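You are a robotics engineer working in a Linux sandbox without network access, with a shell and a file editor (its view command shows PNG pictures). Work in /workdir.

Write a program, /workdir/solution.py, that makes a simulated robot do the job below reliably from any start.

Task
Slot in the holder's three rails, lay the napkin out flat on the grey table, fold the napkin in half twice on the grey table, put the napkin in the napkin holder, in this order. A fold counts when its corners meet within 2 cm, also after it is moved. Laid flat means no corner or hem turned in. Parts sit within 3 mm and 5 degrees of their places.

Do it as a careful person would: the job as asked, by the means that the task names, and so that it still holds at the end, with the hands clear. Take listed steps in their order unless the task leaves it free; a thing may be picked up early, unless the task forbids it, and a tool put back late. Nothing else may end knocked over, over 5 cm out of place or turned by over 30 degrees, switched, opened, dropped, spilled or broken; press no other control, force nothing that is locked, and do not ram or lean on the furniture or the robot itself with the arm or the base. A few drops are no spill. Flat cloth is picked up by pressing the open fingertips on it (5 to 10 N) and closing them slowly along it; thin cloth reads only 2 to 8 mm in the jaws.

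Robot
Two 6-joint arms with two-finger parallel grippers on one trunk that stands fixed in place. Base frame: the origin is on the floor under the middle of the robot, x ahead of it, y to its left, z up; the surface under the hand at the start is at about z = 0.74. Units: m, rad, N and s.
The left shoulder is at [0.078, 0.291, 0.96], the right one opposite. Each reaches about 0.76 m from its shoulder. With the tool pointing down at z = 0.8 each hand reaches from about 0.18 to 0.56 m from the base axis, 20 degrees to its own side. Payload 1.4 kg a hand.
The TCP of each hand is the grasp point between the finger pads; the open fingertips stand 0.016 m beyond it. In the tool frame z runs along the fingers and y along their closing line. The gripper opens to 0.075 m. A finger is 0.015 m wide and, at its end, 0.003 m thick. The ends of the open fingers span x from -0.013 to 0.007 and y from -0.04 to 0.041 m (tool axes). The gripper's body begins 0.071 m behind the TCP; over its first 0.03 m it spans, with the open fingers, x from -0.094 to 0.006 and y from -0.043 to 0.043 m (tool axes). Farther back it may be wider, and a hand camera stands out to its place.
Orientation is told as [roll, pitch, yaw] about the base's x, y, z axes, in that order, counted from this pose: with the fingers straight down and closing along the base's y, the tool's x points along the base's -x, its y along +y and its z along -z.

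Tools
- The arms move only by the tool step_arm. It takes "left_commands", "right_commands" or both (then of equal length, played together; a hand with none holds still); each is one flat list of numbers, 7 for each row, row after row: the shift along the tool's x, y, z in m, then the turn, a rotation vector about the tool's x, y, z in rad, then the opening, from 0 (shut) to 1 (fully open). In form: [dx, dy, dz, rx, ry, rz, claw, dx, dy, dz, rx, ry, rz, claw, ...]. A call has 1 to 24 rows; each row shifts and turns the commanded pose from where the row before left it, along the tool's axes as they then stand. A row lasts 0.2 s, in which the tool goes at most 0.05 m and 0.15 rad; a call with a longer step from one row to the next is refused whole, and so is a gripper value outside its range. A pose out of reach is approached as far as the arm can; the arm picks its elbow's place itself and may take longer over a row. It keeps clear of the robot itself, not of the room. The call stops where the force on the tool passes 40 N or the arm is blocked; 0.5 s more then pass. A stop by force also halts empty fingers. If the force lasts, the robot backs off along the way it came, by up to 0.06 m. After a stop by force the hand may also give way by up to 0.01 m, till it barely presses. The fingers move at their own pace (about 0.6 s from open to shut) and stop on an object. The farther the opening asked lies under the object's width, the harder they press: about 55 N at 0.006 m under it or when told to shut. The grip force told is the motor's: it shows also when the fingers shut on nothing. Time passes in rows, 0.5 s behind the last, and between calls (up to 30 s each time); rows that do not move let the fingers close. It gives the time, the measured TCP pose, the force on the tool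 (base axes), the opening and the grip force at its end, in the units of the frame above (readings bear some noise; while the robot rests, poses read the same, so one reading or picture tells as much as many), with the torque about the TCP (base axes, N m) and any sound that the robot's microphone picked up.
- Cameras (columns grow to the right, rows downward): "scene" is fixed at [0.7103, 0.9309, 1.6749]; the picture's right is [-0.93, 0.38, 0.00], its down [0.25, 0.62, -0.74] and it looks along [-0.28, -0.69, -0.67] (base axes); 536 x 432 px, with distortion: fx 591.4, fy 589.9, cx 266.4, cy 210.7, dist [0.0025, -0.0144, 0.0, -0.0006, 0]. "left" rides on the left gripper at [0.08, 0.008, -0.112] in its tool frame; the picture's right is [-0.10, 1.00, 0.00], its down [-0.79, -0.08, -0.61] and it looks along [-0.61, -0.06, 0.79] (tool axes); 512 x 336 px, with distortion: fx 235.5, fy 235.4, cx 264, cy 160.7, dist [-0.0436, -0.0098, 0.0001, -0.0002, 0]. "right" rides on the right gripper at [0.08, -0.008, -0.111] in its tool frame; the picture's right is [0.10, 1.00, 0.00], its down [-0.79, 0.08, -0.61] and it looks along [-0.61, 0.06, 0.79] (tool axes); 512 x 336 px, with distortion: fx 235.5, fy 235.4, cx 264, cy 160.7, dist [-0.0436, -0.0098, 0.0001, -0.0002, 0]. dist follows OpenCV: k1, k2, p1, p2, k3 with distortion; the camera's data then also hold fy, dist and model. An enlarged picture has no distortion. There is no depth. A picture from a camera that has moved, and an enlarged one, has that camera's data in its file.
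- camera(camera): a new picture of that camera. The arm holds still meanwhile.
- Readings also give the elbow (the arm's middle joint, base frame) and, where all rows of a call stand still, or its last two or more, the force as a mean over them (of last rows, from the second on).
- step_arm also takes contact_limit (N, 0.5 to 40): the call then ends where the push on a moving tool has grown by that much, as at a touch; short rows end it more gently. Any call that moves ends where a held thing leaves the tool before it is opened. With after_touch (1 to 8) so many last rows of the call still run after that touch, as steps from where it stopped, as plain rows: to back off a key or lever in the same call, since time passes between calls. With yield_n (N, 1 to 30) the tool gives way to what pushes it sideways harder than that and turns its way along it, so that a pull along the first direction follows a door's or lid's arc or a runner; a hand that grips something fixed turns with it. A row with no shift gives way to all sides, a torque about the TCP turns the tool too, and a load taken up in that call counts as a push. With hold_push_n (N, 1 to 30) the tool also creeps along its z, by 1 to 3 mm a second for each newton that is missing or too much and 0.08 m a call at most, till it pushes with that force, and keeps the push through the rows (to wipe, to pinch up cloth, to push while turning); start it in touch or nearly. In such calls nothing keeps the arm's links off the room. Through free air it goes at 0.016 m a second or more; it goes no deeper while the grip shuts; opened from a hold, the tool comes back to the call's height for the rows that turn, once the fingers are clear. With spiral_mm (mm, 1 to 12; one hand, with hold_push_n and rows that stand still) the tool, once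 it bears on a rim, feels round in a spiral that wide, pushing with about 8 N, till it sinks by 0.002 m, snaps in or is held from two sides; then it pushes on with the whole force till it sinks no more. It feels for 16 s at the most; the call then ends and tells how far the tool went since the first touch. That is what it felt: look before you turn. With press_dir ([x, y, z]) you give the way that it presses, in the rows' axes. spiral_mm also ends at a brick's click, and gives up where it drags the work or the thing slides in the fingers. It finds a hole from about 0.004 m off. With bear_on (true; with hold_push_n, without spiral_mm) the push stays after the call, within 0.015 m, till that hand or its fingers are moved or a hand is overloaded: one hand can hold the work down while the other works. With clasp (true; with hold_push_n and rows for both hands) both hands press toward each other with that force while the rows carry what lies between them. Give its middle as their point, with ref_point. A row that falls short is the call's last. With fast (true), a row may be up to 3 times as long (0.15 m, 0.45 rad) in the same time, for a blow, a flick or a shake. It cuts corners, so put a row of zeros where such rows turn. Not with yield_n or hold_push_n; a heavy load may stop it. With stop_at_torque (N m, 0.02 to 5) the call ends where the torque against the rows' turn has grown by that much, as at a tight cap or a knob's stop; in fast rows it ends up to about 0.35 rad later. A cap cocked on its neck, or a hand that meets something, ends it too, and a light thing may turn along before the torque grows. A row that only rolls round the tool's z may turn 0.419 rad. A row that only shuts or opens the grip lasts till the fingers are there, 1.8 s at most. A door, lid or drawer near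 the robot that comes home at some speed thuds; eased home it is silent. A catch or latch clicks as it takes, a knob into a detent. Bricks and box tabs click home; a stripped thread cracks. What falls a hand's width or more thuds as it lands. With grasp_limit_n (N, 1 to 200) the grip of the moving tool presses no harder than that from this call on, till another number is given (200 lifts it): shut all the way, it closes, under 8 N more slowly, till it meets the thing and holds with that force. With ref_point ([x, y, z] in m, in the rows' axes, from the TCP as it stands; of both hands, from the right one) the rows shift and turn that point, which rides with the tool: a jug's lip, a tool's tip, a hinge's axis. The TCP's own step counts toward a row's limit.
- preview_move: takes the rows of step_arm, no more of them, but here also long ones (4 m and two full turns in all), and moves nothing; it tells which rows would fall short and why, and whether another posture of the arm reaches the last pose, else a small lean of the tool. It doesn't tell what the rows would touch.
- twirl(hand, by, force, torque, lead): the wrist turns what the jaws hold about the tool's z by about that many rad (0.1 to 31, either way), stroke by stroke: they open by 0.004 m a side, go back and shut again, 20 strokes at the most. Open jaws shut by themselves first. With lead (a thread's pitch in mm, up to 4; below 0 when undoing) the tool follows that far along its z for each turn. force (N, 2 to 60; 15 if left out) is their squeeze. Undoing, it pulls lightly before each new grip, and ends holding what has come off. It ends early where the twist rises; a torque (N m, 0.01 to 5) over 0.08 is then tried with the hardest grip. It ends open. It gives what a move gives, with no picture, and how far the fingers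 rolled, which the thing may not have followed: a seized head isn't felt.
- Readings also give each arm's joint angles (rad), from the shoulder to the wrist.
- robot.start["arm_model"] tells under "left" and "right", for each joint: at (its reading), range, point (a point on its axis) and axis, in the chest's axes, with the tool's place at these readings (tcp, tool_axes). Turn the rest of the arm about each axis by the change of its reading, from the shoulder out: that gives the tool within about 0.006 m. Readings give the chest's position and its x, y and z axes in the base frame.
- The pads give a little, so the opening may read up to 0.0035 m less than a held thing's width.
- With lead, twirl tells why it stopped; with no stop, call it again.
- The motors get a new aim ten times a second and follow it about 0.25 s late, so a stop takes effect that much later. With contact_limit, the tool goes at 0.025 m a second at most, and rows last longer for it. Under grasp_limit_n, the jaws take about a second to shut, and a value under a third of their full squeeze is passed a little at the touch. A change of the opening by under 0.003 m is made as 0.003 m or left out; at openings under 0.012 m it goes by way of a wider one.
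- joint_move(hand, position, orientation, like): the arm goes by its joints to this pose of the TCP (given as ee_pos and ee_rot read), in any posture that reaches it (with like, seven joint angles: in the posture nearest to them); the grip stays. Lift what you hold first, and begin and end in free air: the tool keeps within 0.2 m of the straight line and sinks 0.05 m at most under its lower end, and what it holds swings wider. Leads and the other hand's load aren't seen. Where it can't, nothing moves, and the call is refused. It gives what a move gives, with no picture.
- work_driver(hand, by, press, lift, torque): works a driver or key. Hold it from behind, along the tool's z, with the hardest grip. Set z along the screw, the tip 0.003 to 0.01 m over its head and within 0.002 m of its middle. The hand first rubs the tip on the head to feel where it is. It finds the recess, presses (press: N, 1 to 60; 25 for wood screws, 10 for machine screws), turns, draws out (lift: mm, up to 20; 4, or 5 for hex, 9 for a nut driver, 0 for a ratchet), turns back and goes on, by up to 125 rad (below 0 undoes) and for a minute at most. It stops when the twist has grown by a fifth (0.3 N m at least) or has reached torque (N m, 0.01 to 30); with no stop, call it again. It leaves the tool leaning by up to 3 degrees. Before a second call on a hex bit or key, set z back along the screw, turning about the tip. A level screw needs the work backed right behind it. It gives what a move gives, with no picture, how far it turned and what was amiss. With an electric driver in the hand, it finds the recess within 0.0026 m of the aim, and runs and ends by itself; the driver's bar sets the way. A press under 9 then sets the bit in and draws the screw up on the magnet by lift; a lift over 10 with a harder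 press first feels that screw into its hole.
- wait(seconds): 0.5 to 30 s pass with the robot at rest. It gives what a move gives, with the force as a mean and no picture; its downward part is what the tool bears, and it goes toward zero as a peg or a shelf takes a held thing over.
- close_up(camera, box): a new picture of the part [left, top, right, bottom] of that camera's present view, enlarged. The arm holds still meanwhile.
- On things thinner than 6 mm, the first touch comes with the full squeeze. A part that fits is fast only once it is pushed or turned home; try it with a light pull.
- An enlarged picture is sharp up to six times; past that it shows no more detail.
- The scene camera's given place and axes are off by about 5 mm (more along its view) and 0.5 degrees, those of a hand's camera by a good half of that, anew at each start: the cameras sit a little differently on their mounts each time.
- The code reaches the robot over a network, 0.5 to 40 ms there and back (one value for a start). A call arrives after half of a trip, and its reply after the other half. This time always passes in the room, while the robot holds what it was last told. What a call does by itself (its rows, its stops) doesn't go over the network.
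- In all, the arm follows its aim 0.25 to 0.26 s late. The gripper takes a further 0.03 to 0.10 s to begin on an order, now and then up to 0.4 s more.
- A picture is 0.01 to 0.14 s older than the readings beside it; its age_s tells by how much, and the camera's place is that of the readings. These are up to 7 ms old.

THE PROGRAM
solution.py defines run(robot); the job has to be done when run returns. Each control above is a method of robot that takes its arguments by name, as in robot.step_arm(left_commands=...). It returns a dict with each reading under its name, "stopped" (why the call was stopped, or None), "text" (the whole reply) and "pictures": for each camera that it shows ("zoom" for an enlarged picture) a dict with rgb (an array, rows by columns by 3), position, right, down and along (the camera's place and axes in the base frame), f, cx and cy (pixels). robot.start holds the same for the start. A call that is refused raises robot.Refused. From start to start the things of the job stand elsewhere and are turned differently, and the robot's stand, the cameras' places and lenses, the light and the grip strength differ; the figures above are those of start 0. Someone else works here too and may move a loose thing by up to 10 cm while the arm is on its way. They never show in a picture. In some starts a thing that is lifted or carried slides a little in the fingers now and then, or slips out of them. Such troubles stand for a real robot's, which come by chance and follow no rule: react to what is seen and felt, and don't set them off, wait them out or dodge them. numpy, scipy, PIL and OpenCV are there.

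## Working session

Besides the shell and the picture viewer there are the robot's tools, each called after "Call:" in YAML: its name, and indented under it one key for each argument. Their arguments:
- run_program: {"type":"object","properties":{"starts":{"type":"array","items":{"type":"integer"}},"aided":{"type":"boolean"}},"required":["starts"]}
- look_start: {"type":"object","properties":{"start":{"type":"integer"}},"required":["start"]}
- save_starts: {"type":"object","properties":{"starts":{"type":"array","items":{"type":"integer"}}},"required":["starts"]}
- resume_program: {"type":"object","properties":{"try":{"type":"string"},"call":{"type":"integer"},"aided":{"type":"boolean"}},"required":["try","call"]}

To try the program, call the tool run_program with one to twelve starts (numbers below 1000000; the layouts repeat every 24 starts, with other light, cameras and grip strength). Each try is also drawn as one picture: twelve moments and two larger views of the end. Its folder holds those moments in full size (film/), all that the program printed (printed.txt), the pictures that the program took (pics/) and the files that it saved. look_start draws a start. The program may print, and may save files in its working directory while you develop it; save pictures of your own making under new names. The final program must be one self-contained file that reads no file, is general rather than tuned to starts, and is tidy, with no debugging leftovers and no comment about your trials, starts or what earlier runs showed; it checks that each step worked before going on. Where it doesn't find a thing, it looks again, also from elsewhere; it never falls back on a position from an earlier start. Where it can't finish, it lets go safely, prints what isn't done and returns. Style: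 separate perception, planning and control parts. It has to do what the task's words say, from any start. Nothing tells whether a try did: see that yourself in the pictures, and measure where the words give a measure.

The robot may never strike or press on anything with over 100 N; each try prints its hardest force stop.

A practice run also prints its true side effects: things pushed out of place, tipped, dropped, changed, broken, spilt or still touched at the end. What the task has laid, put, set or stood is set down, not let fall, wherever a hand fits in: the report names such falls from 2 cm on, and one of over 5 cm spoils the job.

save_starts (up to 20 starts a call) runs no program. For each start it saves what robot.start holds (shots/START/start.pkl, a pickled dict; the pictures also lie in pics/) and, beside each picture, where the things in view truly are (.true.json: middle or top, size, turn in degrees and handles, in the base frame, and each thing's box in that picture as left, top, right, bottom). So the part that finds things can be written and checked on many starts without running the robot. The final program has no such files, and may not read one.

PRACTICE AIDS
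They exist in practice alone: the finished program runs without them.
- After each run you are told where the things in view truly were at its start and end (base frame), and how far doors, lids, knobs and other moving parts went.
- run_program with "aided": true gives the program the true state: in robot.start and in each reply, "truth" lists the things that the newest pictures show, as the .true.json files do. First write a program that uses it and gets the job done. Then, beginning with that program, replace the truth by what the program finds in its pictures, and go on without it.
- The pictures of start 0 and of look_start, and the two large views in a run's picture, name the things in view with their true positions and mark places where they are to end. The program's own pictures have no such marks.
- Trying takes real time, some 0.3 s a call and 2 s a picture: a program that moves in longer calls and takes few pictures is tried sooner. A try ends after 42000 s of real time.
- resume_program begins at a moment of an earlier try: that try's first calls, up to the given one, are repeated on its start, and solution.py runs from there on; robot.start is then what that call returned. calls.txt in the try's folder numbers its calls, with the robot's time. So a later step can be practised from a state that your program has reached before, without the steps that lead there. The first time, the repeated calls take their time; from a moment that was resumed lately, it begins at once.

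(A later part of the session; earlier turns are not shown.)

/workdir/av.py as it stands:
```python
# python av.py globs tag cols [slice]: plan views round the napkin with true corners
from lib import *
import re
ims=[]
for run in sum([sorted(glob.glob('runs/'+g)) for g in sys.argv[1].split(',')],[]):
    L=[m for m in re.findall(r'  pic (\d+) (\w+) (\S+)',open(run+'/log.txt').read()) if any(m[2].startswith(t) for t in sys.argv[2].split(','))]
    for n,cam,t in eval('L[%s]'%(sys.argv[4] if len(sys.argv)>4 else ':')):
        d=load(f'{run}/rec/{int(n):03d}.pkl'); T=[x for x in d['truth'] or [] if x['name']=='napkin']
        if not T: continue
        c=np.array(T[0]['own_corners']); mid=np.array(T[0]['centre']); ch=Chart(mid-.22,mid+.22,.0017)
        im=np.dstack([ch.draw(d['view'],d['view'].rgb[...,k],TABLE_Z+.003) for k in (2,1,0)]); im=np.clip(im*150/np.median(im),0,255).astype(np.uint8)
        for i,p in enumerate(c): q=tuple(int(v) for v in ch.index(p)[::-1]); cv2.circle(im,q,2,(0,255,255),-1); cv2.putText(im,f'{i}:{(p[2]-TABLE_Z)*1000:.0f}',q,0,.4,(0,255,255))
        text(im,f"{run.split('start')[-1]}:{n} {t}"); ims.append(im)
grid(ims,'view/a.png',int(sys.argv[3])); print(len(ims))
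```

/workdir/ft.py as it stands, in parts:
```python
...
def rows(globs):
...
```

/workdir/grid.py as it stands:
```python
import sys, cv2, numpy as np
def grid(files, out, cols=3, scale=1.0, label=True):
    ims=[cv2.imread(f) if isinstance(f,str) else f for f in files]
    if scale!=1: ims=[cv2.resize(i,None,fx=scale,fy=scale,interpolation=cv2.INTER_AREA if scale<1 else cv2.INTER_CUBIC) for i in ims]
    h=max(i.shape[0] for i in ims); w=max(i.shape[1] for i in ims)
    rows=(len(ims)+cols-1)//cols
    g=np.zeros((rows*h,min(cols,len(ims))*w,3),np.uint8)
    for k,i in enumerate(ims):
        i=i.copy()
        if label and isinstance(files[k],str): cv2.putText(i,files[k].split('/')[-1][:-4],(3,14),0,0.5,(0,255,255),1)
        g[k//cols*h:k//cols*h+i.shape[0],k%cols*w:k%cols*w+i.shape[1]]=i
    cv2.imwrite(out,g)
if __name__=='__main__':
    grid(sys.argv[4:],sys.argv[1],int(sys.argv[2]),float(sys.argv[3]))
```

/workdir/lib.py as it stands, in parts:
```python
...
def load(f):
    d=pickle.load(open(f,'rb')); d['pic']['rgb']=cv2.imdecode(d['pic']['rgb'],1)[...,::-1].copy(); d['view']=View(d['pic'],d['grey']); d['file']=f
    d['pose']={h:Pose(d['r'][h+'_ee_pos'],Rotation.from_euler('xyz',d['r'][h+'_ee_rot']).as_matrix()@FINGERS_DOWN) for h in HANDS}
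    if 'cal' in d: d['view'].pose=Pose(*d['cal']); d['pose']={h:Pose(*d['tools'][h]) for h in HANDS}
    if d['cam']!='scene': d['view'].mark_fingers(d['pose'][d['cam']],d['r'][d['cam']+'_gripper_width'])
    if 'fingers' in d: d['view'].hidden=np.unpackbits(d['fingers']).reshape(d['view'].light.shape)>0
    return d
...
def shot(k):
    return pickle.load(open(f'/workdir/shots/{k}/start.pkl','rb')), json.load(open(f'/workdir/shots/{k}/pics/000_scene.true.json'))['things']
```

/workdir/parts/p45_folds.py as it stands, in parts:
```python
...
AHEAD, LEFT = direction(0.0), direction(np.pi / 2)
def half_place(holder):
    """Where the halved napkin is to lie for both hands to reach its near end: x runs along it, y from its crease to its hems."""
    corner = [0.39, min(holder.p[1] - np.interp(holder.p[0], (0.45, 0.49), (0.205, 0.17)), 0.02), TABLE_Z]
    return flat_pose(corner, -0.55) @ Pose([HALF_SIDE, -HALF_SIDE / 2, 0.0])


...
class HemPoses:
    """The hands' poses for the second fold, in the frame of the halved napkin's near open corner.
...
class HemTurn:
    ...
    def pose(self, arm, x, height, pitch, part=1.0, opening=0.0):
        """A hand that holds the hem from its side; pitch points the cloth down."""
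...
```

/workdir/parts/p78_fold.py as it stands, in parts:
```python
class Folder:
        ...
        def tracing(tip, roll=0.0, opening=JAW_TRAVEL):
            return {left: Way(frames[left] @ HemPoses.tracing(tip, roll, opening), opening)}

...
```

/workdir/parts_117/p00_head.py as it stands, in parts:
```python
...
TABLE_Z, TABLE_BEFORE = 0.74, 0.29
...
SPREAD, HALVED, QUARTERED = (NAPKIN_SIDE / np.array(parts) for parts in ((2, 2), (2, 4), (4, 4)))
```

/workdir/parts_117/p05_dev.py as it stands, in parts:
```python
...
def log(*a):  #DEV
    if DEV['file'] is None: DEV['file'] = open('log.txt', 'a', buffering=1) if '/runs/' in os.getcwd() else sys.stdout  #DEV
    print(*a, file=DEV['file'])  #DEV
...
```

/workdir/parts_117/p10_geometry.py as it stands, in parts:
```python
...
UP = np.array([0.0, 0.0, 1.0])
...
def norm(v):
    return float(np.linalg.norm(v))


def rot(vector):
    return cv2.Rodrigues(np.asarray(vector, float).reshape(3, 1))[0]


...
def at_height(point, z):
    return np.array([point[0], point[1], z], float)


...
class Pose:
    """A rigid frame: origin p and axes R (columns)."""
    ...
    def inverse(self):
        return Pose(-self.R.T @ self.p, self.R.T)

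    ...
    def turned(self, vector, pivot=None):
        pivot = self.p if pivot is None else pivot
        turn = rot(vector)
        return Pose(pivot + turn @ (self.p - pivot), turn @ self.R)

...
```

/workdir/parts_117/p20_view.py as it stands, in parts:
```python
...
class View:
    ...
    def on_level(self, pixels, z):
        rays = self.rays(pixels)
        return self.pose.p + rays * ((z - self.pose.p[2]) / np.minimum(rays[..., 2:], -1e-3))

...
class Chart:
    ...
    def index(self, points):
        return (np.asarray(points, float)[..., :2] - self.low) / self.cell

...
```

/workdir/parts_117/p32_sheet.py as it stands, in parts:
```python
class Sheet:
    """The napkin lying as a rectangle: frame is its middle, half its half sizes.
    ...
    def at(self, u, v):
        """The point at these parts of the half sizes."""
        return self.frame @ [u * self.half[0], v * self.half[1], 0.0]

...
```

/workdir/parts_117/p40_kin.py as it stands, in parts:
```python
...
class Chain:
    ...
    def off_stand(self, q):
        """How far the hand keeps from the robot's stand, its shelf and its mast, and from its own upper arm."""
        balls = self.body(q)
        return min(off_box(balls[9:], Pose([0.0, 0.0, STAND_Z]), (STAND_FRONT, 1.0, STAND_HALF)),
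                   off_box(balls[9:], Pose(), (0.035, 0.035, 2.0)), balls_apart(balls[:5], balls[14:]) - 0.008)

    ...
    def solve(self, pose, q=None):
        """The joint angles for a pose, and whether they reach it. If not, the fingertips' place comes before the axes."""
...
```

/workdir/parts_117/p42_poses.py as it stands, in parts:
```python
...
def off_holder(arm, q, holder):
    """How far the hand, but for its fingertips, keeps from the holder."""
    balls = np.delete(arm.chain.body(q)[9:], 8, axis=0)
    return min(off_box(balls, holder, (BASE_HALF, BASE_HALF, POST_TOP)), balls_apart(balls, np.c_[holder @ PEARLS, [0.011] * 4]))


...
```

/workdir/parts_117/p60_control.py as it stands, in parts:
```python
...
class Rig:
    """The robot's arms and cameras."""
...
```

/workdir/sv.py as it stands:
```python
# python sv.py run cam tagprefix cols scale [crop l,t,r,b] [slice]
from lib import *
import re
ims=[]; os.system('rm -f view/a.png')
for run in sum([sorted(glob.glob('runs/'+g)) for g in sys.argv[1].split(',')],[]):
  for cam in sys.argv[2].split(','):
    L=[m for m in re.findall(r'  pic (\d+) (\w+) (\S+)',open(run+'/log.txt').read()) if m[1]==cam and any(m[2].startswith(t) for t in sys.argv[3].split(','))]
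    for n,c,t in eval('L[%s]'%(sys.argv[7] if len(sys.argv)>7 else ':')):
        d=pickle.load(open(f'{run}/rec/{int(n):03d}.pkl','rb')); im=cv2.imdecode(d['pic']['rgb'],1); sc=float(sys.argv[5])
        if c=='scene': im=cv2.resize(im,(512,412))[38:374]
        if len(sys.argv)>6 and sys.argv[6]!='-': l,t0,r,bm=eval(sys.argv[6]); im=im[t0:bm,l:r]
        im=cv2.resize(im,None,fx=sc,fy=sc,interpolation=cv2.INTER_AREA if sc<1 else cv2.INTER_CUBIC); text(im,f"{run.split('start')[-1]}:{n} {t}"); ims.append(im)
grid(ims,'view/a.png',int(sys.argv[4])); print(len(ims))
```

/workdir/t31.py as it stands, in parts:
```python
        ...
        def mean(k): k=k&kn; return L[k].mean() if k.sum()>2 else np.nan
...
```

```bash
cd /workdir && python ft.py '118_*'; python f2.py '118_*'; cat > mt.py <<'E'
import sys,glob,ast,numpy as np
f=lambda v:'(%+3d,%+3d)'%tuple(v[:2])
for d in sorted(sum([glob.glob('runs/'+g) for g in sys.argv[1].split(',')],[])):
    F=None
    for l in open(d+'/log.txt'):
        if l.startswith('NAPKIN z-pinched'): F=np.array(ast.literal_eval(l[l.index('[['):l.index(']]')+2]),float)
        if l.startswith('NAPKIN'): W=np.array(ast.literal_eval(l[l.index('[['):l.index(']]')+2]),float)
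        if l.startswith('HEM'):
            H=np.array(ast.literal_eval(l[l.index('[['):]),float)
            if l.split()[1]=='before':
                near=np.argsort(H[:4,0])[:2]; t,b=sorted(near,key=lambda i:-(H[i,2] if F is None else F[i,0])); far=lambda i:[j for j in ((i+1)%4,(i-1)%4) if j not in near][0]; o=[far(t),far(b),b,t]; W0=None; print(d[5:])
            if l.split()[1]=='left':
                W0=W[o[0]] if W0 is None else W0; c,s=np.cos(-.3),np.sin(-.3); P=(W[o]-W0)[:,:2]@np.array([[c,-s],[s,c]]); Z=W[o,2]-740
        if l.startswith('MEND'):
            C=np.array(ast.literal_eval(l[l.index('[['):])); print('  L1-4',*map(f,P),'z',Z.astype(int),'| seen',*map(f,C[1:]-C[0]+P[3]),'| shift',l[l.index('['):l.index(']')+1])
E
python mt.py '118_*'; grep -v "cal chi\|RESYNC\|  pic " runs/118_start190/log.txt | tail -42 | cut -c1-200
```

```text
run        rounds Fnear     Ffar      hold(t-b) hold-tip | L2-L1     L4-L3     top-low@land  @left  aimerr  max
118:188 1  3 ( +2, +2) ( -2, +0) ( +6, +0) (-32,+56) (-16,-12) ( +2, +1) (+13,-12) ( +1,-12) ( +9,+19)  20 z [6 1 3 5]
118:189 1  1 ( -4, +1) ( -7, +3) ( -4, -3) (-45,+49) (-16, -5) ( -2, -1) ( +2,-14) ( -9,-14) ( -2,+15)  24 z [1 1 2 9]
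118:189 2  2 ( -2,+10) ( -4, +1) ( -5, +1) (-44,+48) (-17, -7) ( -5, +1) ( -2,-16) (-12,-11) ( -1,+14)  26 z [1 1 2 3]
118:190 1  2 (+13,+13) (+17, +1) ( +6, -2) (-41,+41) ( +5, +1) (+15, +5) (+16, -9) ( +8, +2) (-14, +1)  18 z [ 1  1 10  3]
118:191 1  4 (+14, +5) ( +7,-15) (+14, -1) (-33,+53) ( -1, +7) (+17, +5) (+26, -6) ( +7,-32) ( -3, +6)  38 z [1 1 6 4]
118:192 1  5 (+15, +2) (+12, -3) (+18, -5) (-22,+60) ( +0, -2) (+15, +4) (+25, +2) (+19, +5) ( -3, +5)  28 z [ 1  2 15 14]
118:193 1  4 ( -2, +0) ( -2, +1) ( +4, -3) (-40,+44) (-72,-150) (-93,+98) (+80,+21) (+76,+27) (-34,-75) 167 z [1 1 1 9]
118:194 1  1 ( +2, -2) ( -1, -9) ( +5, +3) (-38,+67) (-11, -4) (-10, -3) (+10, +3) ( -4, +0) ( +8,+14)  15 z [1 1 2 8]
118:194 2  3 ( -2, +2) ( +4, +6) ( +1, -1) (-34,+67) ( -5,-10) ( +0, +1) (+16,+12) ( +6,+11) ( +0, +6)  19 z [1 2 1 1]
mean         ( +3, +4) ( +2, +0) ( +3, -1) (-36,+55) ( -8, -5) ( +2, +1) (+11, -5) ( +1, -2) ( +0,+11)
std          ( +7, +4) ( +8, +4) ( +7, +2) ( +7, +9) ( +8, +4) ( +8, +2) ( +8, +9) (+10, +9) ( +7, +6)
118:188 | aim L-3 R-3 | wl20,r20 | L+18-19 R+25-20 | => L+1 R+1 shear +1
118:188 | aim L+1 R-2 | wl20,r20 | L+14-18 R+23-17 | => L+0 R-2 shear +5
118:189 | aim L+8 R-2 | wl19,r19 | L+18-17 R+24-17 | => L+0 R+3 shear -4
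118:189 | aim L+6 R-2 | wl19,r22 | L+19-17 R+21-15 | => L+7 R+1 shear -1
118:190 | aim L+10 R+4 | wl21,r19 | L+52-29 R+25-16 | => L+15 R+1 shear +13
118:191 | aim L-3 R-5 | wl20,r18 | L+21-15 R+15-27 | => L+4 R-17 shear +14
118:192 | aim L-1 R+4 | wl21,r16 | L+17-18 R+23-31 | => L+2 R+1 shear +15
118:193 | aim L-3 R-1 | wl20,r20 | L+15-19 R+23-18 | => L+0 R+1 shear -3
118:194 | aim L+0 R-4 | wl18,r19 | L+18-18 R+24-46 | => L-1 R-10 shear +1
118:194 | aim L-4 R-5 | wl18,r22 | L+17-19 R+24-14 | => L+2 R+6 shear -2
118_start188
  L1-4 ( +0, +0) (-16,-12) ( -7,-19) ( -6,-17) z [6 1 3 5] | seen ( +3, +2) (-14,-11) | shift [ 7. 13.]
  L1-4 ( +7, +6) ( -8, -5) ( +1,-10) ( +3, -9) z [6 1 4 4] | seen (+10, +5) ( -6, -7) | shift [4. 9.]
  L1-4 (+11, +8) ( -4, -1) ( +5, -3) (+10, -2) z [6 1 3 6] | seen (+12, +9) ( -4, -4) | shift [-9. -1.]
  L1-4 (+13,+11) ( -4, +0) ( +3, -1) ( +8, +2) z [5 1 3 5] | seen (+12,+11) ( -5, -1) | shift [-7. -2.]
118_start188
118_start189
  L1-4 ( +0, +0) (-15, -5) (-15,-16) (-17,-17) z [1 1 2 9] | seen ( +0, +1) (-16, -3) | shift [13. 14.]
  L1-4 (+22,+24) ( +6,+23) ( -1, -1) ( +0, +0) z [1 1 2 6] | seen (+21,+28) ( +5,+25) ( +0, +0) | shift [17. 23.]
  L1-4 (+27,+29) (+10,+27) (+19,+16) (+22,+16) z [1 1 3 8] | seen (+24,+31) ( +8,+26) | shift [-9.  6.]
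  L1-4 (+31,+36) (+15,+36) (+16,+23) (+18,+23) z [1 1 2 7] | seen (+28,+38) (+12,+35) | shift [ 6. 10.]
118_start189
  L1-4 ( +0, +0) (-16, -7) (-17,-14) (-22,-14) z [1 1 2 3] | seen ( +2, +0) (-15, -6) (-21,-14) | shift [19. 11.]
  L1-4 ( +4, +8) (-12, +2) (-21,-19) ( -7, -3) z [1 1 1 5] | seen ( +4,+10) (-12, +2) (-20,-19) | shift [ -8. -11.]
  L1-4 (+17,+27) ( +0,+22) (-24,-24) (-17,-14) z [1 1 1 4] | seen ( +3, -9) (-15,-13) (-32,-52) (-41,-60) | shift [-21. -40.]
118_start190
  L1-4 ( +0, +0) ( +5, +0) ( +3, +0) (+18, +4) z [ 1  1 10  3] | seen (+18, +4) ( +0, +0) | shift [-12.  -3.]
  L1-4 ( +0, +0) ( +5, +0) (-14, -6) ( +1, -2) z [1 1 1 4] | seen ( +0, -1) (-15, -7) | shift [-11.  -3.]
  L1-4 ( +0, +0) ( +5, +0) (-26, -9) (-11, -4) z [1 1 1 4] | seen ( +0, +1) (-27, -7) | shift [-9. -2.]
  L1-4 ( +0, +0) ( +5, +0) (-36,-12) (-22, -8) z [1 2 1 3] | seen ( +0, -1) (-21, -8) (-37,-11) | shift [17.  6.]
118_start191
  L1-4 ( +0, +0) ( -1, +6) ( -1,-30) (+14,-25) z [1 1 6 4] | seen (+15,-24) | shift [0. 0.]
118_start192
  L1-4 ( +0, +0) ( +0, -1) (+12, +1) (+27, +5) z [ 1  2 15 14] | seen ( -2, +2) | shift [-23.  -2.]
  L1-4 ( -1, +3) ( +0, +2) (-16, +1) ( +1, +2) z [ 1  2  8 14] | seen (+17,+24) ( +4,+20) | shift [12. 16.]
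  L1-4 ( +7,+15) ( +8,+13) (-11,+18) ( +5,+16) z [ 1  2  4 12] | seen ( +7,+31) | shift [1. 8.]
  L1-4 ( +8,+16) ( +8,+15) ( -8,+25) ( +7,+22) z [ 1  2  4 11] | seen ( +9,+38) | shift [1. 9.]
118_start193
  L1-4 ( +0, +0) (-71,-149) (+87,-96) ( -5, +1) z [1 1 1 9] | seen ( -4, +1) | shift [0. 0.]
118_start194
  L1-4 ( +0, +0) (-11, -4) ( -4, -1) (-14, -4) z [1 1 2 8] | seen (-13, -2) | shift [0. 0.]
  L1-4 ( +2, +4) ( -9, +0) (-11, -6) (-12, -7) z [1 1 2 7] | seen (-10, +2) | shift [1. 3.]
118_start194
  L1-4 ( +0, +0) ( -4, -9) ( +4, +6) ( +3, +7) z [1 2 1 1] | seen ( +5, +8) ( +0, +1) ( -3, -8) | shift [ -4. -10.]
  L1-4 ( +2, +2) ( -2, -5) ( -6, -7) ( +0, -2) z [1 2 3 3] | seen ( +9, +7) ( +1, -2) | shift [4. 5.]
    t=576.1 real=1210 r n=1 tip=[ 525.2 -245.3 1055.8] miss=[ 4.  -4.6  4.2] rot=[-0.  -1.4 -0.7] lag=[  1. -38.  25. -11.  20. -16.] F=[5.4, 0.3, 2.2] w=0.0018 gf=56.3 
  stretch 0.240 reached 0.237 0.0016 0.0018
    t=577.2 real=1213 l n=1 tip=[ 526.5   -4.5 1068.4] miss=[ 2.6  2.1 -8.4] rot=[1.  0.6 0.5] lag=[-12. -10. -19.  20.  -2. -19.] F=[6.0, -3.6, 2.7] w=0.0016 gf=33.6 
    t=577.2 real=1213 r n=1 tip=[ 525.3 -248.5 1056.5] miss=[ 3.9 -8.9  3.5] rot=[-0.9 -1.4 -1. ] lag=[ -2. -39.  29. -11.  34. -20.] F=[6.8, 1.4, 3.2] w=0.0018 gf=56.0 
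  stretch 0.255 reached 0.244 0.0016 0.0018
NAPKIN z-hang open 0.14 top 1.145 [[547, -252, 1034], [483, -111, 847], [509, -179, 1050], [500, 75, 1049]] sides [331. 243. 216. 254.]
HANG span 0.240 yaws [-1.57  1.56]
    t=582.6 real=1231 l n=24 tip=[323.6  -8.9 835.8] miss=[-79.5  -1.  -83.8] rot=[-0.5 22.6 -0.2] lag=[  4.  25.   2.   7. -18.   6.] F=[0.4, -0.4, 2.2] w=0.0016 gf=33.9 
    t=582.6 real=1231 r n=24 tip=[ 322.  -245.8  833.3] miss=[-77.9  -4.1 -81.3] rot=[-0.1 21.7  0.7] lag=[-2. 14.  5. 15. -5. -5.] F=[0.3, -0.7, 1.2] w=0.0018 gf=56.2 
    t=584.6 real=1238 l n=7 tip=[243.1 -12.6 751.3] miss=[1.  2.7 0.7] rot=[0.7 0.5 0.3] lag=[  3.  27.   3.   4. -14. -19.] F=[-0.1, 0.3, 3.4] w=0.0016 gf=33.9 
    t=584.6 real=1238 r n=7 tip=[ 241.  -247.2  751.4] miss=[ 3.2 -2.7  0.6] rot=[-0.2 -0.2 -0.4] lag=[ -2.  22.   6. -11.  -9. -21.] F=[0.8, -1.3, 2.4] w=0.0018 gf=56.2 
    t=585.8 real=1241 l n=3 tip=[237.9  -9.4 753.9] miss=[ 6.2 -0.5  2.1] rot=[ 0.2 -1.1  0.3] lag=[  5. -27.  -6.  16.   2. -13.] F=[2.8, -2.9, -3.0] w=0.0398 gf=0.0 
    t=585.8 real=1241 r n=3 tip=[ 238.4 -247.1  756.7] miss=[ 5.8 -2.8 -0.7] rot=[-0.3 -0.8 -0.4] lag=[ -2. -24.  -3.   9.  -5. -19.] F=[0.6, -0.4, -3.0] w=0.0398 gf=0.0 
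    t=587.3 real=1244 l n=5 tip=[256.5  -3.  828.1] miss=[ 1.1 -0.   0. ] rot=[ 0.  -0.  -0.2] lag=[-11. -22. -21.  19.  16. -22.] F=[-1.2, 0.8, -2.2] w=0.0398 gf=0.1 
    t=587.3 real=1244 r n=5 tip=[ 258.6 -251.1  832.2] miss=[-0.8 -2.5 -1.2] rot=[-0.3  0.8 -0.1] lag=[-17. -14. -18.  20.  20. -21.] F=[-0.3, 1.0, -2.3] w=0.0398 gf=0.0 
    t=590.9 real=1253 l n=15 tip=[291.7 423.6 941.1] miss=[-1.7 -3.6 -1.1] rot=[-0.7  1.3 -0.5] lag=[ -1. -13.   7.   4.  14.  19.] F=[4.0, 1.2, 1.8] w=0.0398 gf=0.0 
    t=590.9 real=1253 r n=15 tip=[ 287.  -417.7  942.5] miss=[ 3.  -2.3 -2.5] rot=[ 0.2 -0.2  0. ] lag=[-16. -14. -18.   3.  11.  12.] F=[0.9, 0.7, -2.9] w=0.0398 gf=0.0 
    t=592.3 real=1256 l n=1 tip=[289.1 417.9 937.9] miss=[0.9 2.1 2.1] rot=[ 0.4 -0.6  0.1] lag=[  6.  14. -16.  10. -12. -17.] F=[-4.0, -2.0, -2.2] w=0.0398 gf=0.1 
NAPKIN check1 open 0.26 top 0.079 [[194, -271, 1], [234, -188, 5], [264, -130, 1], [229, -25, 47]] sides [253.  92.  65. 120.]
GAPS1 xy gaps [ 65.  92. 111. 157. 163. 248.]
    t=596.0 real=1265 l n=15 tip=[399.8  27.3 953.8] miss=[ 3.3  3.1 -1.3] rot=[ 0.2 -0.3  0.6] lag=[  3.  19.  -7.   5.  -8. -16.] F=[-7.3, 6.1, -2.7] w=0.0727 gf=0.0 
    t=596.0 real=1265 r n=15 tip=[ 401.4 -306.6  986.5] miss=[ 2.7 -2.7  1.6] rot=[-0.1 -0.6  0.2] lag=[  3.  21. -21.  11. -14. -28.] F=[-6.5, -0.3, -4.3] w=0.0738 gf=0.1 
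    t=598.6 real=1271 l n=9 tip=[446.6 282.3 954.3] miss=[-4.3  0.1 -1.8] rot=[0.2 0.5 0.1] lag=[ -8. -35.  34. -18. -13. -15.] F=[7.1, 0.1, 2.5] w=0.0727 gf=0.0 
    t=598.6 real=1271 r n=9 tip=[442.2 -22.4 927.6] miss=[ 1.1 -4.8  0.5] rot=[ 0.3 -0.3 -0.3] lag=[  0. -15.  50. -22.  14.  14.] F=[-5.2, -3.9, -1.9] w=0.0738 gf=0.2 
    t=600.1 real=1275 l n=1 tip=[442.3 283.  952.8] miss=[-0.1 -0.6 -0.3] rot=[-0.   0.1  0. ] lag=[ 11. -26.  15.  -1.  14.  20.] F=[6.3, 0.1, 1.8] w=0.0727 gf=0.1 
    t=601.5 real=1279 r n=1 tip=[442.8 -30.7 922.3] miss=[0.4 3.5 5.8] rot=[ 0.7 -0.7  0.1] lag=[ -5. -32.   1. -14. -16. -15.] F=[8.0, 6.0, 2.0] w=0.0738 gf=0.1 
    t=605.8 real=1288 l n=16 tip=[ 349.3 -103.6 1013.6] miss=[-0.4  2.7 -1.9] rot=[0.2 0.4 0. ] lag=[  6.  11.   8. -21.  10.  16.] F=[-3.4, 7.6, -4.6] w=0.0727 gf=0.1 
    t=605.8 real=1288 r n=16 tip=[ 296.  -473.4  929.7] miss=[-0.8  1.4 -6.6] rot=[0.3 0.7 0.1] lag=[ -4. -15.  28. -28. -10. -16.] F=[3.3, -1.7, 2.2] w=0.0738 gf=0.0 
    t=607.2 real=1291 l n=1 tip=[ 348.2 -101.9 1008.9] miss=[0.6 1.  2.8] rot=[-0.2 -0.3  0.2] lag=[-11. -33.  15. -15. -13. -17.] F=[5.3, -6.8, 2.8] w=0.0727 gf=0.1 
ERROR Traceback (most recent call last):
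  File "solution.py", line 3188, in run
    try: f(robot)
         ~^^^^^^^
  File "solution.py", line 3214, in run
    sheet=F.halve(S.lay_flat(F.open_corners,anew=misses==2))
                  ~~~~~~~~~~^^^^^^^^^^^^^^^^^^^^^^^^^^^^^^^
  File "solution.py", line 2347, in lay_flat
    napkin = bench.find_napkin(self.middle)
  File "solution.py", line 2141, in find_napkin
    raise Halt("the napkin was not found")
<run_path>.Halt: the napkin was not found
```

```bash
cd /workdir && python av.py '118_*' apex 7; for d in runs/118_*; do echo -n "${d##*start}: "; grep -h "^APEX\|^NAPKIN check1\|^HANG" $d/log.txt | awk '/^APEX/{printf "a%s ",$2; on=1} /^HANG/&&on{printf "span%s ",$3} /^NAPKIN/&&on{printf "%s | ",$4; on=0}'; echo; done
```

```text
19
187: a32 span0.325 0.64 | a23 span0.194 0.4 | a23 span0.257 0.28 | 
188: a21 span0.300 0.59 | a10 span0.274 0.69 | 
189: a21 span0.293 0.61 | 
190: a23 span0.272 0.83 | a30 span0.240 0.26 | 
191: a3 0.18 | a30 span0.293 0.77 | 
192: a1a span0.261 0.5 | a32 span0.285 0.34 | a30 span0.269 0.8 | 
193: a13 span0.367 0.4 | a12 span0.296 0.7 | a23 span0.291 0.66 | 
194: a21 span0.275 0.35 | a12 span0.272 0.85 | a23 span0.265 0.33 | 
```

View /workdir/view/a.png

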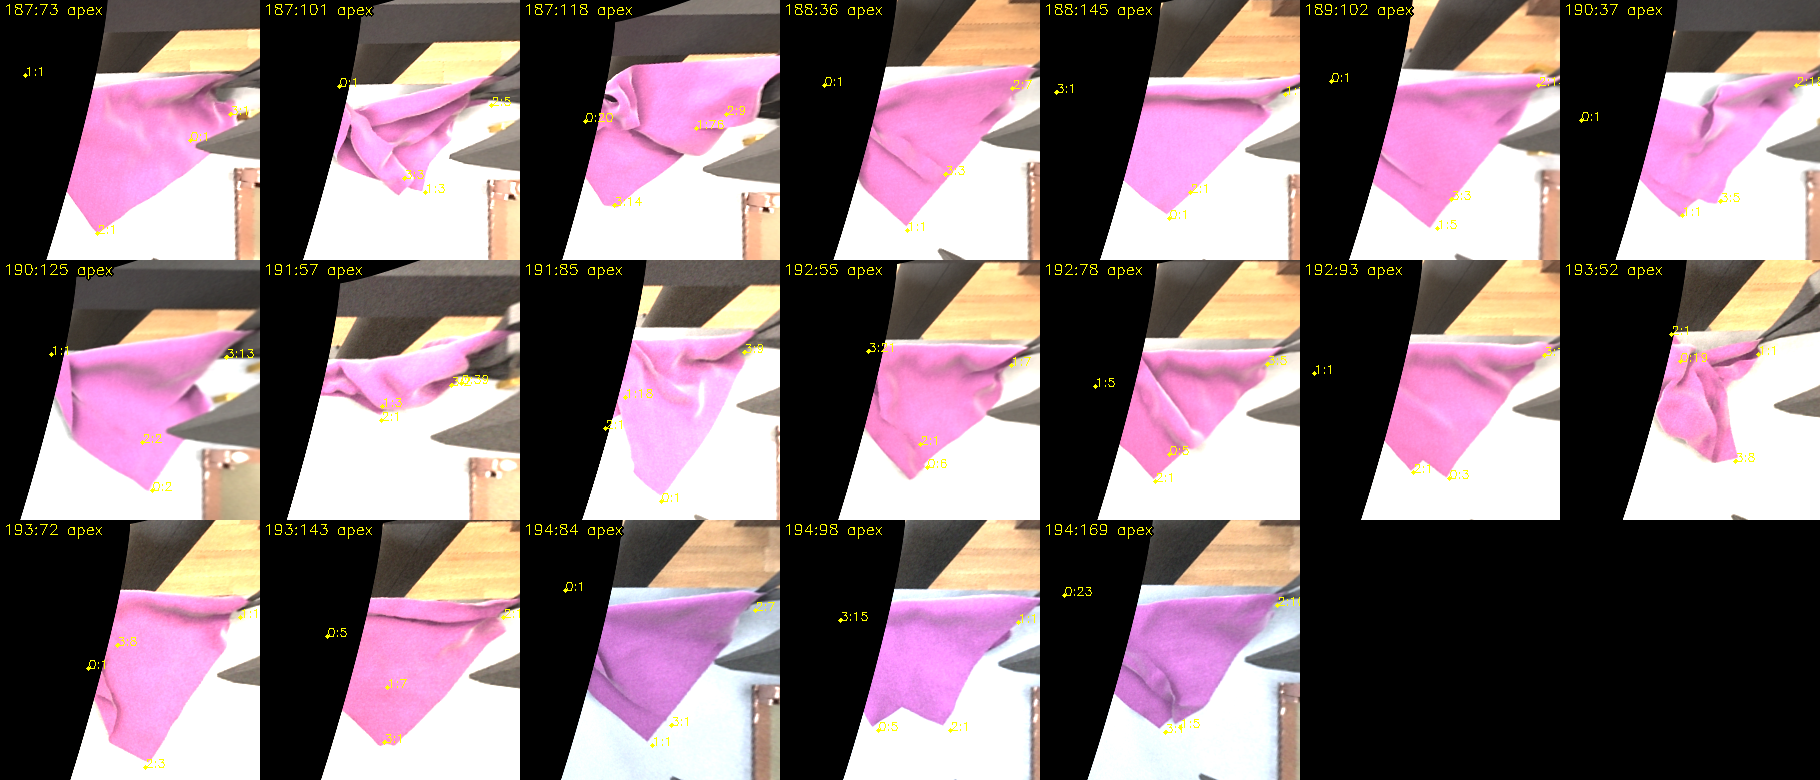

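```bash
cd /workdir && for d in runs/118_start1{87,91,92,93}; do echo "${d##*start}: "; grep -h "^GRIPS\|tip roll\|^CATCH\|^TOW" $d/log.txt | awk '/^GRIPS/{printf "\n  %s ",$NF} /tip roll/{printf "%s:%d/%d ",$3,$5*1000,$9*1000} /^CATCH/{printf "C%s ",$2} /^TOW/{printf "TOW"}'; echo; done; sed -n '/def add_touch/,/^$/p;/def update/,/^$/p;/def observe/,/^$/p' parts/p24*; grep -n "def " parts/p24*; python sv.py '118_start191,118_start193' scene z-ready,z-aside,z-at,z-land,z-left 8 0.45 - 0:8
```

```text
187: 

  towardf*:-2 
  U:1 0.0:322/41 0.0:354/38 0.7:350/43 1.4:372/40 -0.7:323/41 -1.4:326/39 -0.35:342/39 0.35:345/35 1.05:368/42 0.0:332/40 -1.05:342/41 TOW
  U:- 0.0:269/40 0.0:272/39 0.7:271/41 1.4:286/40 -0.7:266/35 -1.4:254/48 -0.35:278/35 0.35:270/41 1.05:286/38 0.0:263/39 -1.05:257/32 C31.6 TOW
  U:1 0.0:331/46 0.0:320/33 0.7:321/38 1.4:311/43 -0.7:317/48 -1.4:321/48 -0.35:318/46 0.35:312/24 C1.5 
  toward*:-c 
  U:0 0.0:300/9 0.0:291/15 C1.6 
  U:0 0.0:237/46 0.0:270/30 0.7:275/41 1.4:277/39 -0.7:267/21 C2.1 
  U:b 0.0:330/39 0.0:358/37 0.7:363/54 1.4:385/56 -0.7:340/51 -1.4:350/55 -0.35:361/48 0.35:363/48 1.05:355/50 0.0:372/50 -1.05:375/49 TOW
  U:a 
191: 

  toward:3c 
  U:a 0.0:270/0 0.0:149/46 0.7:158/42 1.4:158/41 -0.7:145/47 -1.4:148/38 -0.35:154/40 0.35:160/42 1.05:159/39 0.0:155/42 -1.05:142/38 TOW
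  U:2 0.0:276/36 0.0:269/31 0.7:254/31 1.4:289/32 -0.7:288/39 -1.4:304/42 -0.35:284/41 0.35:258/36 1.05:244/33 C32.3 0.0:268/41 -1.05:272/34 C1.8 
  U:- 0.0:243/25 0.0:236/43 0.7:245/38 1.4:240/31 -0.7:239/31 -1.4:253/27 C0.0 -0.35:241/36 0.35:243/52 1.05:254/28 C31.5 0.0:242/55 -1.05:241/35 C1.8 
  U:c 0.0:276/45 0.0:262/33 0.7:277/47 1.4:286/52 -0.7:272/56 -1.4:287/50 -0.35:270/60 0.35:271/55 1.05:283/48 0.0:267/50 -1.05:283/52 TOW
  U:- 
192: 

  towardf:a2 
  U:1 0.0:358/44 0.0:358/44 0.7:362/38 1.4:377/41 -0.7:343/41 -1.4:350/42 -0.35:352/41 0.35:362/42 1.05:364/44 0.0:357/45 -1.05:341/42 TOW
  U:d 0.0:315/51 0.0:316/45 0.7:314/48 1.4:317/44 -0.7:321/47 -1.4:317/38 -0.35:314/41 0.35:315/48 1.05:313/47 0.0:315/48 -1.05:330/36 C1.6 
  U:1 0.0:308/34 0.0:317/39 0.7:314/29 1.4:335/26 C0.0 -0.7:322/46 -1.4:319/48 -0.35:319/44 0.35:305/25 C1.8 
  U:1 0.0:306/23 0.0:348/38 0.7:342/29 1.4:360/19 C1.8 
193: 

  towardf*:-2 
  U:1 0.0:323/38 0.0:342/42 0.7:350/42 1.4:357/43 -0.7:339/14 C8.6 -1.4:374/41 -0.35:360/42 0.35:358/43 1.05:353/40 0.0:360/43 -1.05:366/43 TOW
  U:2 0.0:270/0 0.0:158/38 0.7:196/33 1.4:204/42 -0.7:195/27 C2.0 
  U:3 0.0:308/46 0.0:303/36 0.7:308/30 1.4:299/42 -0.7:304/45 -1.4:304/43 -0.35:305/42 0.35:305/21 C1.6 
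  U:3 0.0:365/29 0.0:364/31 0.7:364/34 1.4:350/41 -0.7:355/18 C32.0 -1.4:351/35 -0.35:341/16 C1.6 
    def update(self, error, slopes, noise, gate=np.inf):
        inverse = np.linalg.inv(slopes @ self.spread @ slopes.T + noise)
        log(f'  cal chi {error @ inverse @ error:.1f} err', (error * 1000).round(1))  #DEV
        if error @ inverse @ error > gate:
            return False
        gain = self.spread @ slopes.T @ inverse
        self.state = self.state + gain @ error
        self.spread = self.spread - gain @ slopes @ self.spread
        for arm, part in self.part.items():
            arm.calibrate(self.state[part][:6], self.state[part][6:])
        return True

    def add_touch(self, arm, height):
        """Takes in that the arm's fingertips stand at this height."""
        tool, joints = arm.chain.jacobian(arm.q, FINGERTIP)
        slopes = np.zeros((1, len(self.state)))
        slopes[0, self.part[arm]][:6] = joints[2]
        self.update(np.array([height - (tool @ FINGERTIP)[2]]), slopes, 0.002 ** 2 * np.eye(1), gate=20)

7:def find_fingertips(views, predicted):
32:    def __init__(self, arms, holder):
42:    def holder(self):
45:    def update(self, error, slopes, noise, gate=np.inf):
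57:    def forget_holder(self, holder):
63:    def add_holder(self, arm, view, seen, spread):
74:    def add_touch(self, arm, height):
81:    def add_fingertips(self, arm, views):
85:        def pixels(change):
16
```

View /workdir/view/a.png

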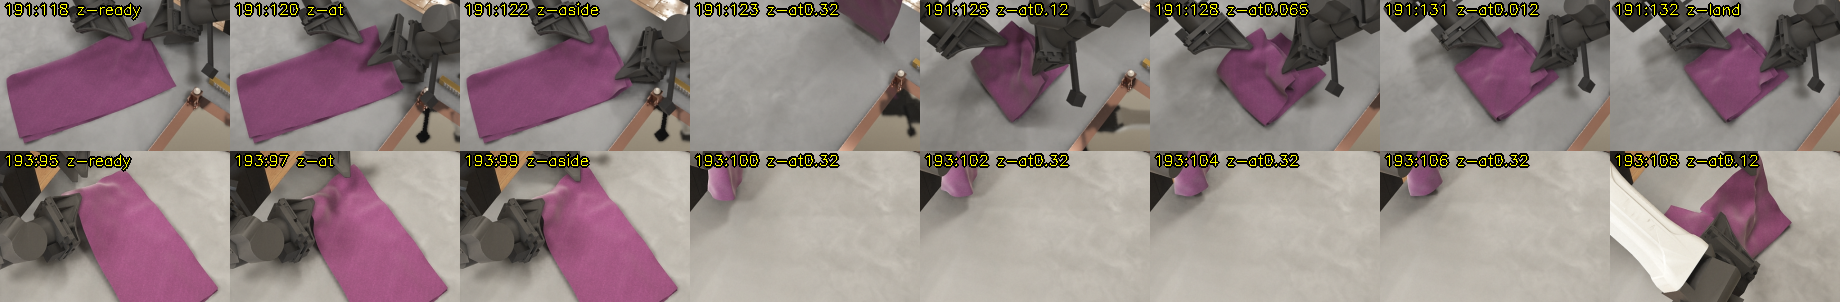

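```bash
cd /workdir && cat > t82.py <<'E'
from lib import *
import ast,re
from ft import rows
def oc(view, frame, side, height, reach, slants):
    rows_, columns = np.nonzero(ndimage.binary_opening(view.purple > 0.14, np.ones((3, 3))))
    pixels = np.c_[columns, rows_]; points = view.on_level(pixels, TABLE_Z + height); local = frame.inverse() @ points
    near = np.flatnonzero((np.abs(local[:, :2]) < reach + 0.04).all(axis=1) & ((points - view.pose.p) @ view.pose.R[:, 2] > 0))
    P=local[near]; tip=P[np.argsort(P[:,0]-.8*side*P[:,1])[:5]].mean(0)
    P=P[np.linalg.norm(P-tip,axis=1)<.03]
    return tip,[P[np.argsort(P[:,0]-s*side*P[:,1])[:5]].mean(0) for s in slants]
f=lambda v:'(%+3d,%+3d)'%tuple(v[:2]); A=[]
R={(d,n):(H,t,b,ft,fb) for d,n,r,H,t,b,ft,fb in rows('111_*,112_*,114_*,117_*,118_*')}
for d in sorted({d for d,n in R}):
    L=open(d+'/log.txt').readlines()
    for (dd,n),(H,t,b,ft,fb) in R.items():
        if dd!=d or 'at0.065' not in H: continue
        i=[i for i,l in enumerate(L) if l.startswith('HEM at0.065') and np.array_equal(np.array(ast.literal_eval(l[l.index('[['):])),H['at0.065'])][0]
        l=[l for l in L[:i] if l.startswith('NAPKIN')][-1]; W=np.array(ast.literal_eval(l[l.index('[['):l.index(']]')+2]))/1000
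        Rz=rot(-.3*UP); fr=Pose(at_height((W-H['at0.065'][:4]/1000@Rz.T).mean(0),TABLE_Z),Rz)
        k=int([l for l in L[i:] if l.startswith('  pic') and 'left' in l][0].split()[1]); v=load(f'{d}/rec/{k:03d}.pkl')['view']
        old,(a,c)=oc(v,fr,1,.002,.045,(.35,2.8)); new=(a+c)/2; X=H['left']; tl=(X[t]+X[b]-X[ft]-X[fb])/2; S=H['at0.065']
        if norm((X[fb]-X[ft])[:2])>30 or norm(tl[:2])>22: continue
        print(d[5:],n,'L2-L1',f(S[fb]-S[ft]),'seen',f((a-c)*1000),'meas err',f(new*1000-(S[fb]+S[ft])/2),'top-low',f(tl),'->',f(tl+(new-old)*1000),'hold',f((H['at'][t]+H['at'][b])/2-H['at'][4])); A.append([tl,tl+(new-old)*1000,new*1000-(S[fb]+S[ft])/2,(H['at'][t]+H['at'][b])/2-H['at'][4]])
print(np.mean(A,0)[:,:2].round(1).tolist(),np.std(A,0)[:,:2].round(1).tolist()); A=np.array(A); print(np.std(A[:,1]-A[:,2]-A[:,3],0),np.std(A[:,2]+A[:,3],0))
E
python t82.py
```

```text
111_start146 1 L2-L1 ( -8, -5) seen ( -9, -6) meas err ( -4, -7) top-low ( +1, +5) -> ( +5, +7) hold (-30,+61)
111_start147 1 L2-L1 ( -9, -6) seen (-12,-10) meas err ( -7, -7) top-low ( -1, +1) -> ( +4, +5) hold (-27,+59)
111_start148 1 L2-L1 (-16, -6) seen (-14, -6) meas err ( -7, -3) top-low ( -1, +4) -> ( +5, +6) hold (-25,+56)
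111_start150 1 L2-L1 (-13, -4) seen ( +0, -1) meas err ( +0,-12) top-low ( -2,-10) -> ( -2,-10) hold (-37,+50)
111_start151 2 L2-L1 ( -3, -4) seen ( -5, -5) meas err ( +0, +0) top-low ( +2, -4) -> ( +4, -3) hold (-32,+54)
111_start152 1 L2-L1 ( -9, -7) seen ( -9,-10) meas err ( +9, -1) top-low ( -1, -2) -> ( +2, +2) hold (-43,+48)
111_start153 1 L2-L1 ( -3, -1) seen ( -6, -4) meas err ( +7, -1) top-low ( +4, +0) -> ( +6, +1) hold (-41,+55)
111_start155 1 L2-L1 (-20,-19) seen (-22,-19) meas err ( +6, -4) top-low ( -2, +3) -> ( +8,+12) hold (-42,+60)
112_start156 1 L2-L1 ( -3, -3) seen ( -5, -7) meas err (+17, -6) top-low (+16, +6) -> (+14, +3) hold (-46,+49)
112_start157 1 L2-L1 ( -6, -3) seen ( -9, -6) meas err ( +8, -4) top-low ( +5, -1) -> ( +9, +0) hold (-41,+56)
112_start161 1 L2-L1 ( -6, -4) seen ( -8, -6) meas err ( +7, -3) top-low (+15, -3) -> (+19, +0) hold (-41,+60)
112_start162 1 L2-L1 (-22,-20) seen (-21,-19) meas err ( +0, -2) top-low ( +2, -7) -> (+13, +1) hold (-30,+53)
112_start162 2 L2-L1 ( -6, -3) seen ( -7, -5) meas err ( +0, -2) top-low ( +1, +0) -> ( +4, +1) hold (-37,+56)
112_start163 2 L2-L1 ( -1, -9) seen ( -2, -2) meas err ( +3, +3) top-low (+15, +7) -> (+16, +7) hold (-34,+54)
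112_start164 1 L2-L1 (-14,-13) seen (-16,-16) meas err ( +3, -9) top-low ( +7, -1) -> (+14, +6) hold (-37,+63)
112_start165 1 L2-L1 (-11, -6) seen (-11, -6) meas err ( +7, -9) top-low ( -6, -5) -> ( +0, -3) hold (-48,+52)
114_start167 1 L2-L1 (-10, -8) seen (-12,-10) meas err ( -1, -2) top-low ( -4, -9) -> ( +1, -5) hold (-31,+56)
114_start168 1 L2-L1 (+13,-17) seen ( -6, -3) meas err ( -6, +2) top-low ( +9, +8) -> (+12, +9) hold (-17,+58)
114_start169 1 L2-L1 (-22,-10) seen (-23,-12) meas err ( -2, -1) top-low ( +0, -1) -> (+11, +4) hold (-32,+56)
114_start170 1 L2-L1 ( -8, -6) seen (-10, -6) meas err ( -2, -6) top-low ( +7, +0) -> (+12, +2) hold (-27,+57)
114_start171 1 L2-L1 (-13, -3) seen ( +0, +0) meas err (-12, -5) top-low ( -3, +0) -> ( -2, +0) hold (-29,+55)
114_start172 1 L2-L1 (-17,-13) seen (-18,-14) meas err ( -9, +0) top-low ( -3, +1) -> ( +5, +7) hold (-26,+58)
114_start172 2 L2-L1 (-13, -5) seen (-14, -6) meas err ( -9, +0) top-low ( -2, +3) -> ( +4, +5) hold (-29,+57)
114_start173 1 L2-L1 ( -6, -7) seen ( -8, -9) meas err ( +4, +0) top-low (+12, +1) -> (+14, +4) hold (-40,+56)
114_start175 1 L2-L1 ( -8,-11) seen ( -8,-13) meas err ( +0, +0) top-low ( -2, +0) -> ( -5, -5) hold (-35,+49)
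114_start176 1 L2-L1 ( -9,-10) seen ( -9,-11) meas err ( +7, +0) top-low ( +3,+11) -> ( +5,+12) hold (-40,+58)
114_start177 1 L2-L1 ( -6, -9) seen ( -8,-10) meas err (+10, -3) top-low (+10, +9) -> ( +9, +7) hold (-41,+55)
114_start178 1 L2-L1 ( -7,-19) seen (-23,-28) meas err (-18, -8) top-low (-10, -2) -> ( -7, +0) hold (-33,+41)
117_start185 1 L2-L1 ( -4, -9) seen ( -6,-12) meas err ( +3, +0) top-low ( +7, +9) -> ( +5, +4) hold (-38,+54)
118_start188 1 L2-L1 (-13,-15) seen (-21,-18) meas err ( +1, -7) top-low ( +1,-12) -> (+11, -4) hold (-32,+56)
118_start189 1 L2-L1 (-15, -8) seen (-16, -8) meas err ( +7,-11) top-low ( -9,-14) -> ( +0,-10) hold (-45,+49)
118_start189 2 L2-L1 (-16, -8) seen ( -9, -4) meas err ( +2,-13) top-low (-12,-11) -> ( -7, -9) hold (-44,+48)
118_start190 1 L2-L1 ( +5, +2) seen ( -1, -1) meas err (+15, +3) top-low ( +8, +2) -> ( +8, +1) hold (-41,+41)
118_start192 1 L2-L1 ( +1, -1) seen ( +0, -1) meas err ( +0, -4) top-low (+19, +5) -> (+19, +4) hold (-22,+60)
118_start194 1 L2-L1 (-11, -6) seen (-13, -7) meas err ( -2,-10) top-low ( -4, +0) -> ( +1, +2) hold (-38,+67)
118_start194 2 L2-L1 ( -3, -9) seen ( -6,-11) meas err ( -3,-10) top-low ( +6,+11) -> ( +4, +6) hold (-34,+67)
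[[2.5, 0.1], [6.5, 2.2], [1.0, -4.3], [-35.3, 55.4]] [[7.5, 6.4], [6.9, 5.7], [7.6, 4.5], [7.1, 5.6]]
[4.8953 4.9686 7.8377] [5.3753 6.8703 5.7395]
```

```bash
cd /workdir && cat > t83.py <<'E'
from ft import *
A=[]
for d,n,r,H,t,b,ft,fb in rows(sys.argv[1]):
    X=H['left']; tl=(X[t]+X[b]-X[ft]-X[fb])/2
    if np.linalg.norm((X[fb]-X[ft])[:2])>30 or np.linalg.norm(tl[:2])>22: continue
    A.append([(H[k][t]+H[k][b])/2 for k in ('before','ready','at','aside')]+[H[k][4] for k in ('ready','at','aside','land')]+[(X[t]+X[b])/2,(X[ft]+X[fb]-H['at0.065'][ft]-H['at0.065'][fb])/2])
for k,m,s in zip('c-before c-ready c-at c-aside tip-ready tip-at tip-aside tip-land c-left lowmove'.split(),np.mean(A,0),np.std(A,0)): print(k,m.round(1),s.round(1))
E
python t83.py '111_*,112_*,114_*,117_*,118_*'; cat > t84.py <<'E'
from lib import *
class R: pass
r=R(); r.start=shot(0)[0]; rig=Rig(r); arm=rig.left
for H in [(.54,.255),(.54,.305),(.49,.305),(.49,.105),(.44,.205),(.49,.155),(.44,.155),(.54,.155),(.49,.205)]:
    holder=Pose([*H,TABLE_Z]); s=Sheet(half_place(holder),HALVED); own=Pose(s.at(-1,1),s.frame.R); out=[]
    for tip,roll,op,pitch in [([-.02,-.122,.014],.4,.075,0),([.03,-.042,.012],0,.075,0),([-.03,-.04,0],.3,.075,0),([-.03,-.06,0],.2,.075,0),([-.03,-.06,0],0,.075,0),([-.03,-.06,0],0,.03,0),([.074,-.042,.065],0,0,.1)]:
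        p=own@HemPoses.tracing(tip,roll,op).turned(pitch*LEFT,tip); q,ok=arm.chain.solve(p); out.append('%d s%3d h%3d'%(ok,arm.chain.off_stand(q)*1000,off_holder(arm,q,holder)*1000))
    print(H,' | '.join(out))
E
python t84.py; sed -n '/^class Arm/,/^class Way/p' parts/p60* | grep -v "#DEV" | sed -n '/def advance/,$p'
```

```text
c-before [-11.4  -9.    3.4] [6.7 8.6 2.8]
c-ready [-2.2 -6.9  3.3] [6.9 4.9 2.6]
c-at [ 9.9  4.6 18.2] [7.1 5.4 5.1]
c-aside [11.7  3.4 25.4] [7.4 5.2 5.1]
tip-ready [   4.3 -119.1   45.8] [0.8 0.7 1.3]
tip-at [ 45.2 -50.8  44.6] [1.  1.  1.4]
tip-aside [ 27.4 -42.3  13.9] [1.1 1.1 1.1]
tip-land [ 27.1 -41.9  13.3] [2.6 1.1 0.9]
c-left [4.1 9.3 5.4] [8.  4.5 5.1]
lowmove [-1.6  4.6 -0.3] [3.4 6.5 0.8]
(0.54, 0.255) 1 s 41 h 81 | 1 s 70 h 53 | 1 s 45 h 31 | 1 s 35 h 46 | 1 s 23 h 62 | 1 s  4 h 53 | 1 s126 h 85
(0.54, 0.305) 1 s 41 h115 | 1 s 70 h 87 | 1 s 45 h 45 | 1 s 35 h 69 | 1 s 23 h 87 | 1 s  4 h 74 | 1 s126 h115
(0.49, 0.305) 1 s 41 h 97 | 1 s 70 h 93 | 1 s 45 h 27 | 1 s 35 h 50 | 1 s 23 h 68 | 1 s  4 h 50 | 1 s126 h119
(0.49, 0.105) 1 s 41 h 23 | 1 s 75 h 27 | 1 s 50 h 20 | 1 s 39 h 32 | 1 s 27 h 43 | 1 s  9 h 29 | 1 s129 h 44
(0.44, 0.205) 1 s 41 h 28 | 1 s 71 h 50 | 1 s 46 h 18 | 1 s 36 h 26 | 1 s 24 h 36 | 1 s  5 h 16 | 1 s126 h 76
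(0.49, 0.155) 1 s 41 h 23 | 1 s 72 h 27 | 1 s 47 h 20 | 1 s 36 h 32 | 1 s 25 h 43 | 1 s  6 h 29 | 1 s127 h 44
(0.44, 0.155) 1 s 41 h 28 | 1 s 74 h 50 | 1 s 49 h 18 | 1 s 38 h 26 | 1 s 27 h 36 | 1 s  8 h 16 | 1 s129 h 76
(0.54, 0.155) 1 s 41 h 62 | 1 s 72 h 46 | 1 s 47 h 37 | 1 s 36 h 51 | 1 s 25 h 66 | 1 s  6 h 56 | 1 s127 h 59
(0.49, 0.205) 1 s 41 h 25 | 1 s 70 h 38 | 1 s 45 h 23 | 1 s 35 h 27 | 1 s 23 h 36 | 1 s  4 h 27 | 1 s126 h 54
    def advance(self, q, push):
        """Moves the goal on to these joint angles, and gives the aim that brings the arm there."""
        self.lead = np.clip(self.lead + 5 * (q - self.goal_q), self.BEHIND, self.AHEAD)
        (self.goal, slopes), self.goal_q, self.push = self.chain.jacobian(q), q, push
        return q + self.lead + slopes[:3].T @ push / self.STIFFNESS

    def trim(self):
        """The aim that takes out what is left of the error in free air."""
        error = self.goal_q - self.q
        lag = np.clip(self.aim_q - self.q, 1.6 * self.BEHIND, 1.6 * self.AHEAD)
        lead = np.where(error > 0, np.maximum(lag, 0.8 * self.AHEAD), np.minimum(lag, 0.8 * self.BEHIND))
        self.lead = np.where(np.abs(error) > 0.0015, lead, lag - error)
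        return self.goal_q + self.lead

    @property
    def tip(self):
        return self.pose @ FINGERTIP

    @property
    def miss(self):
        return self.goal @ FINGERTIP - self.tip


class Way:
```

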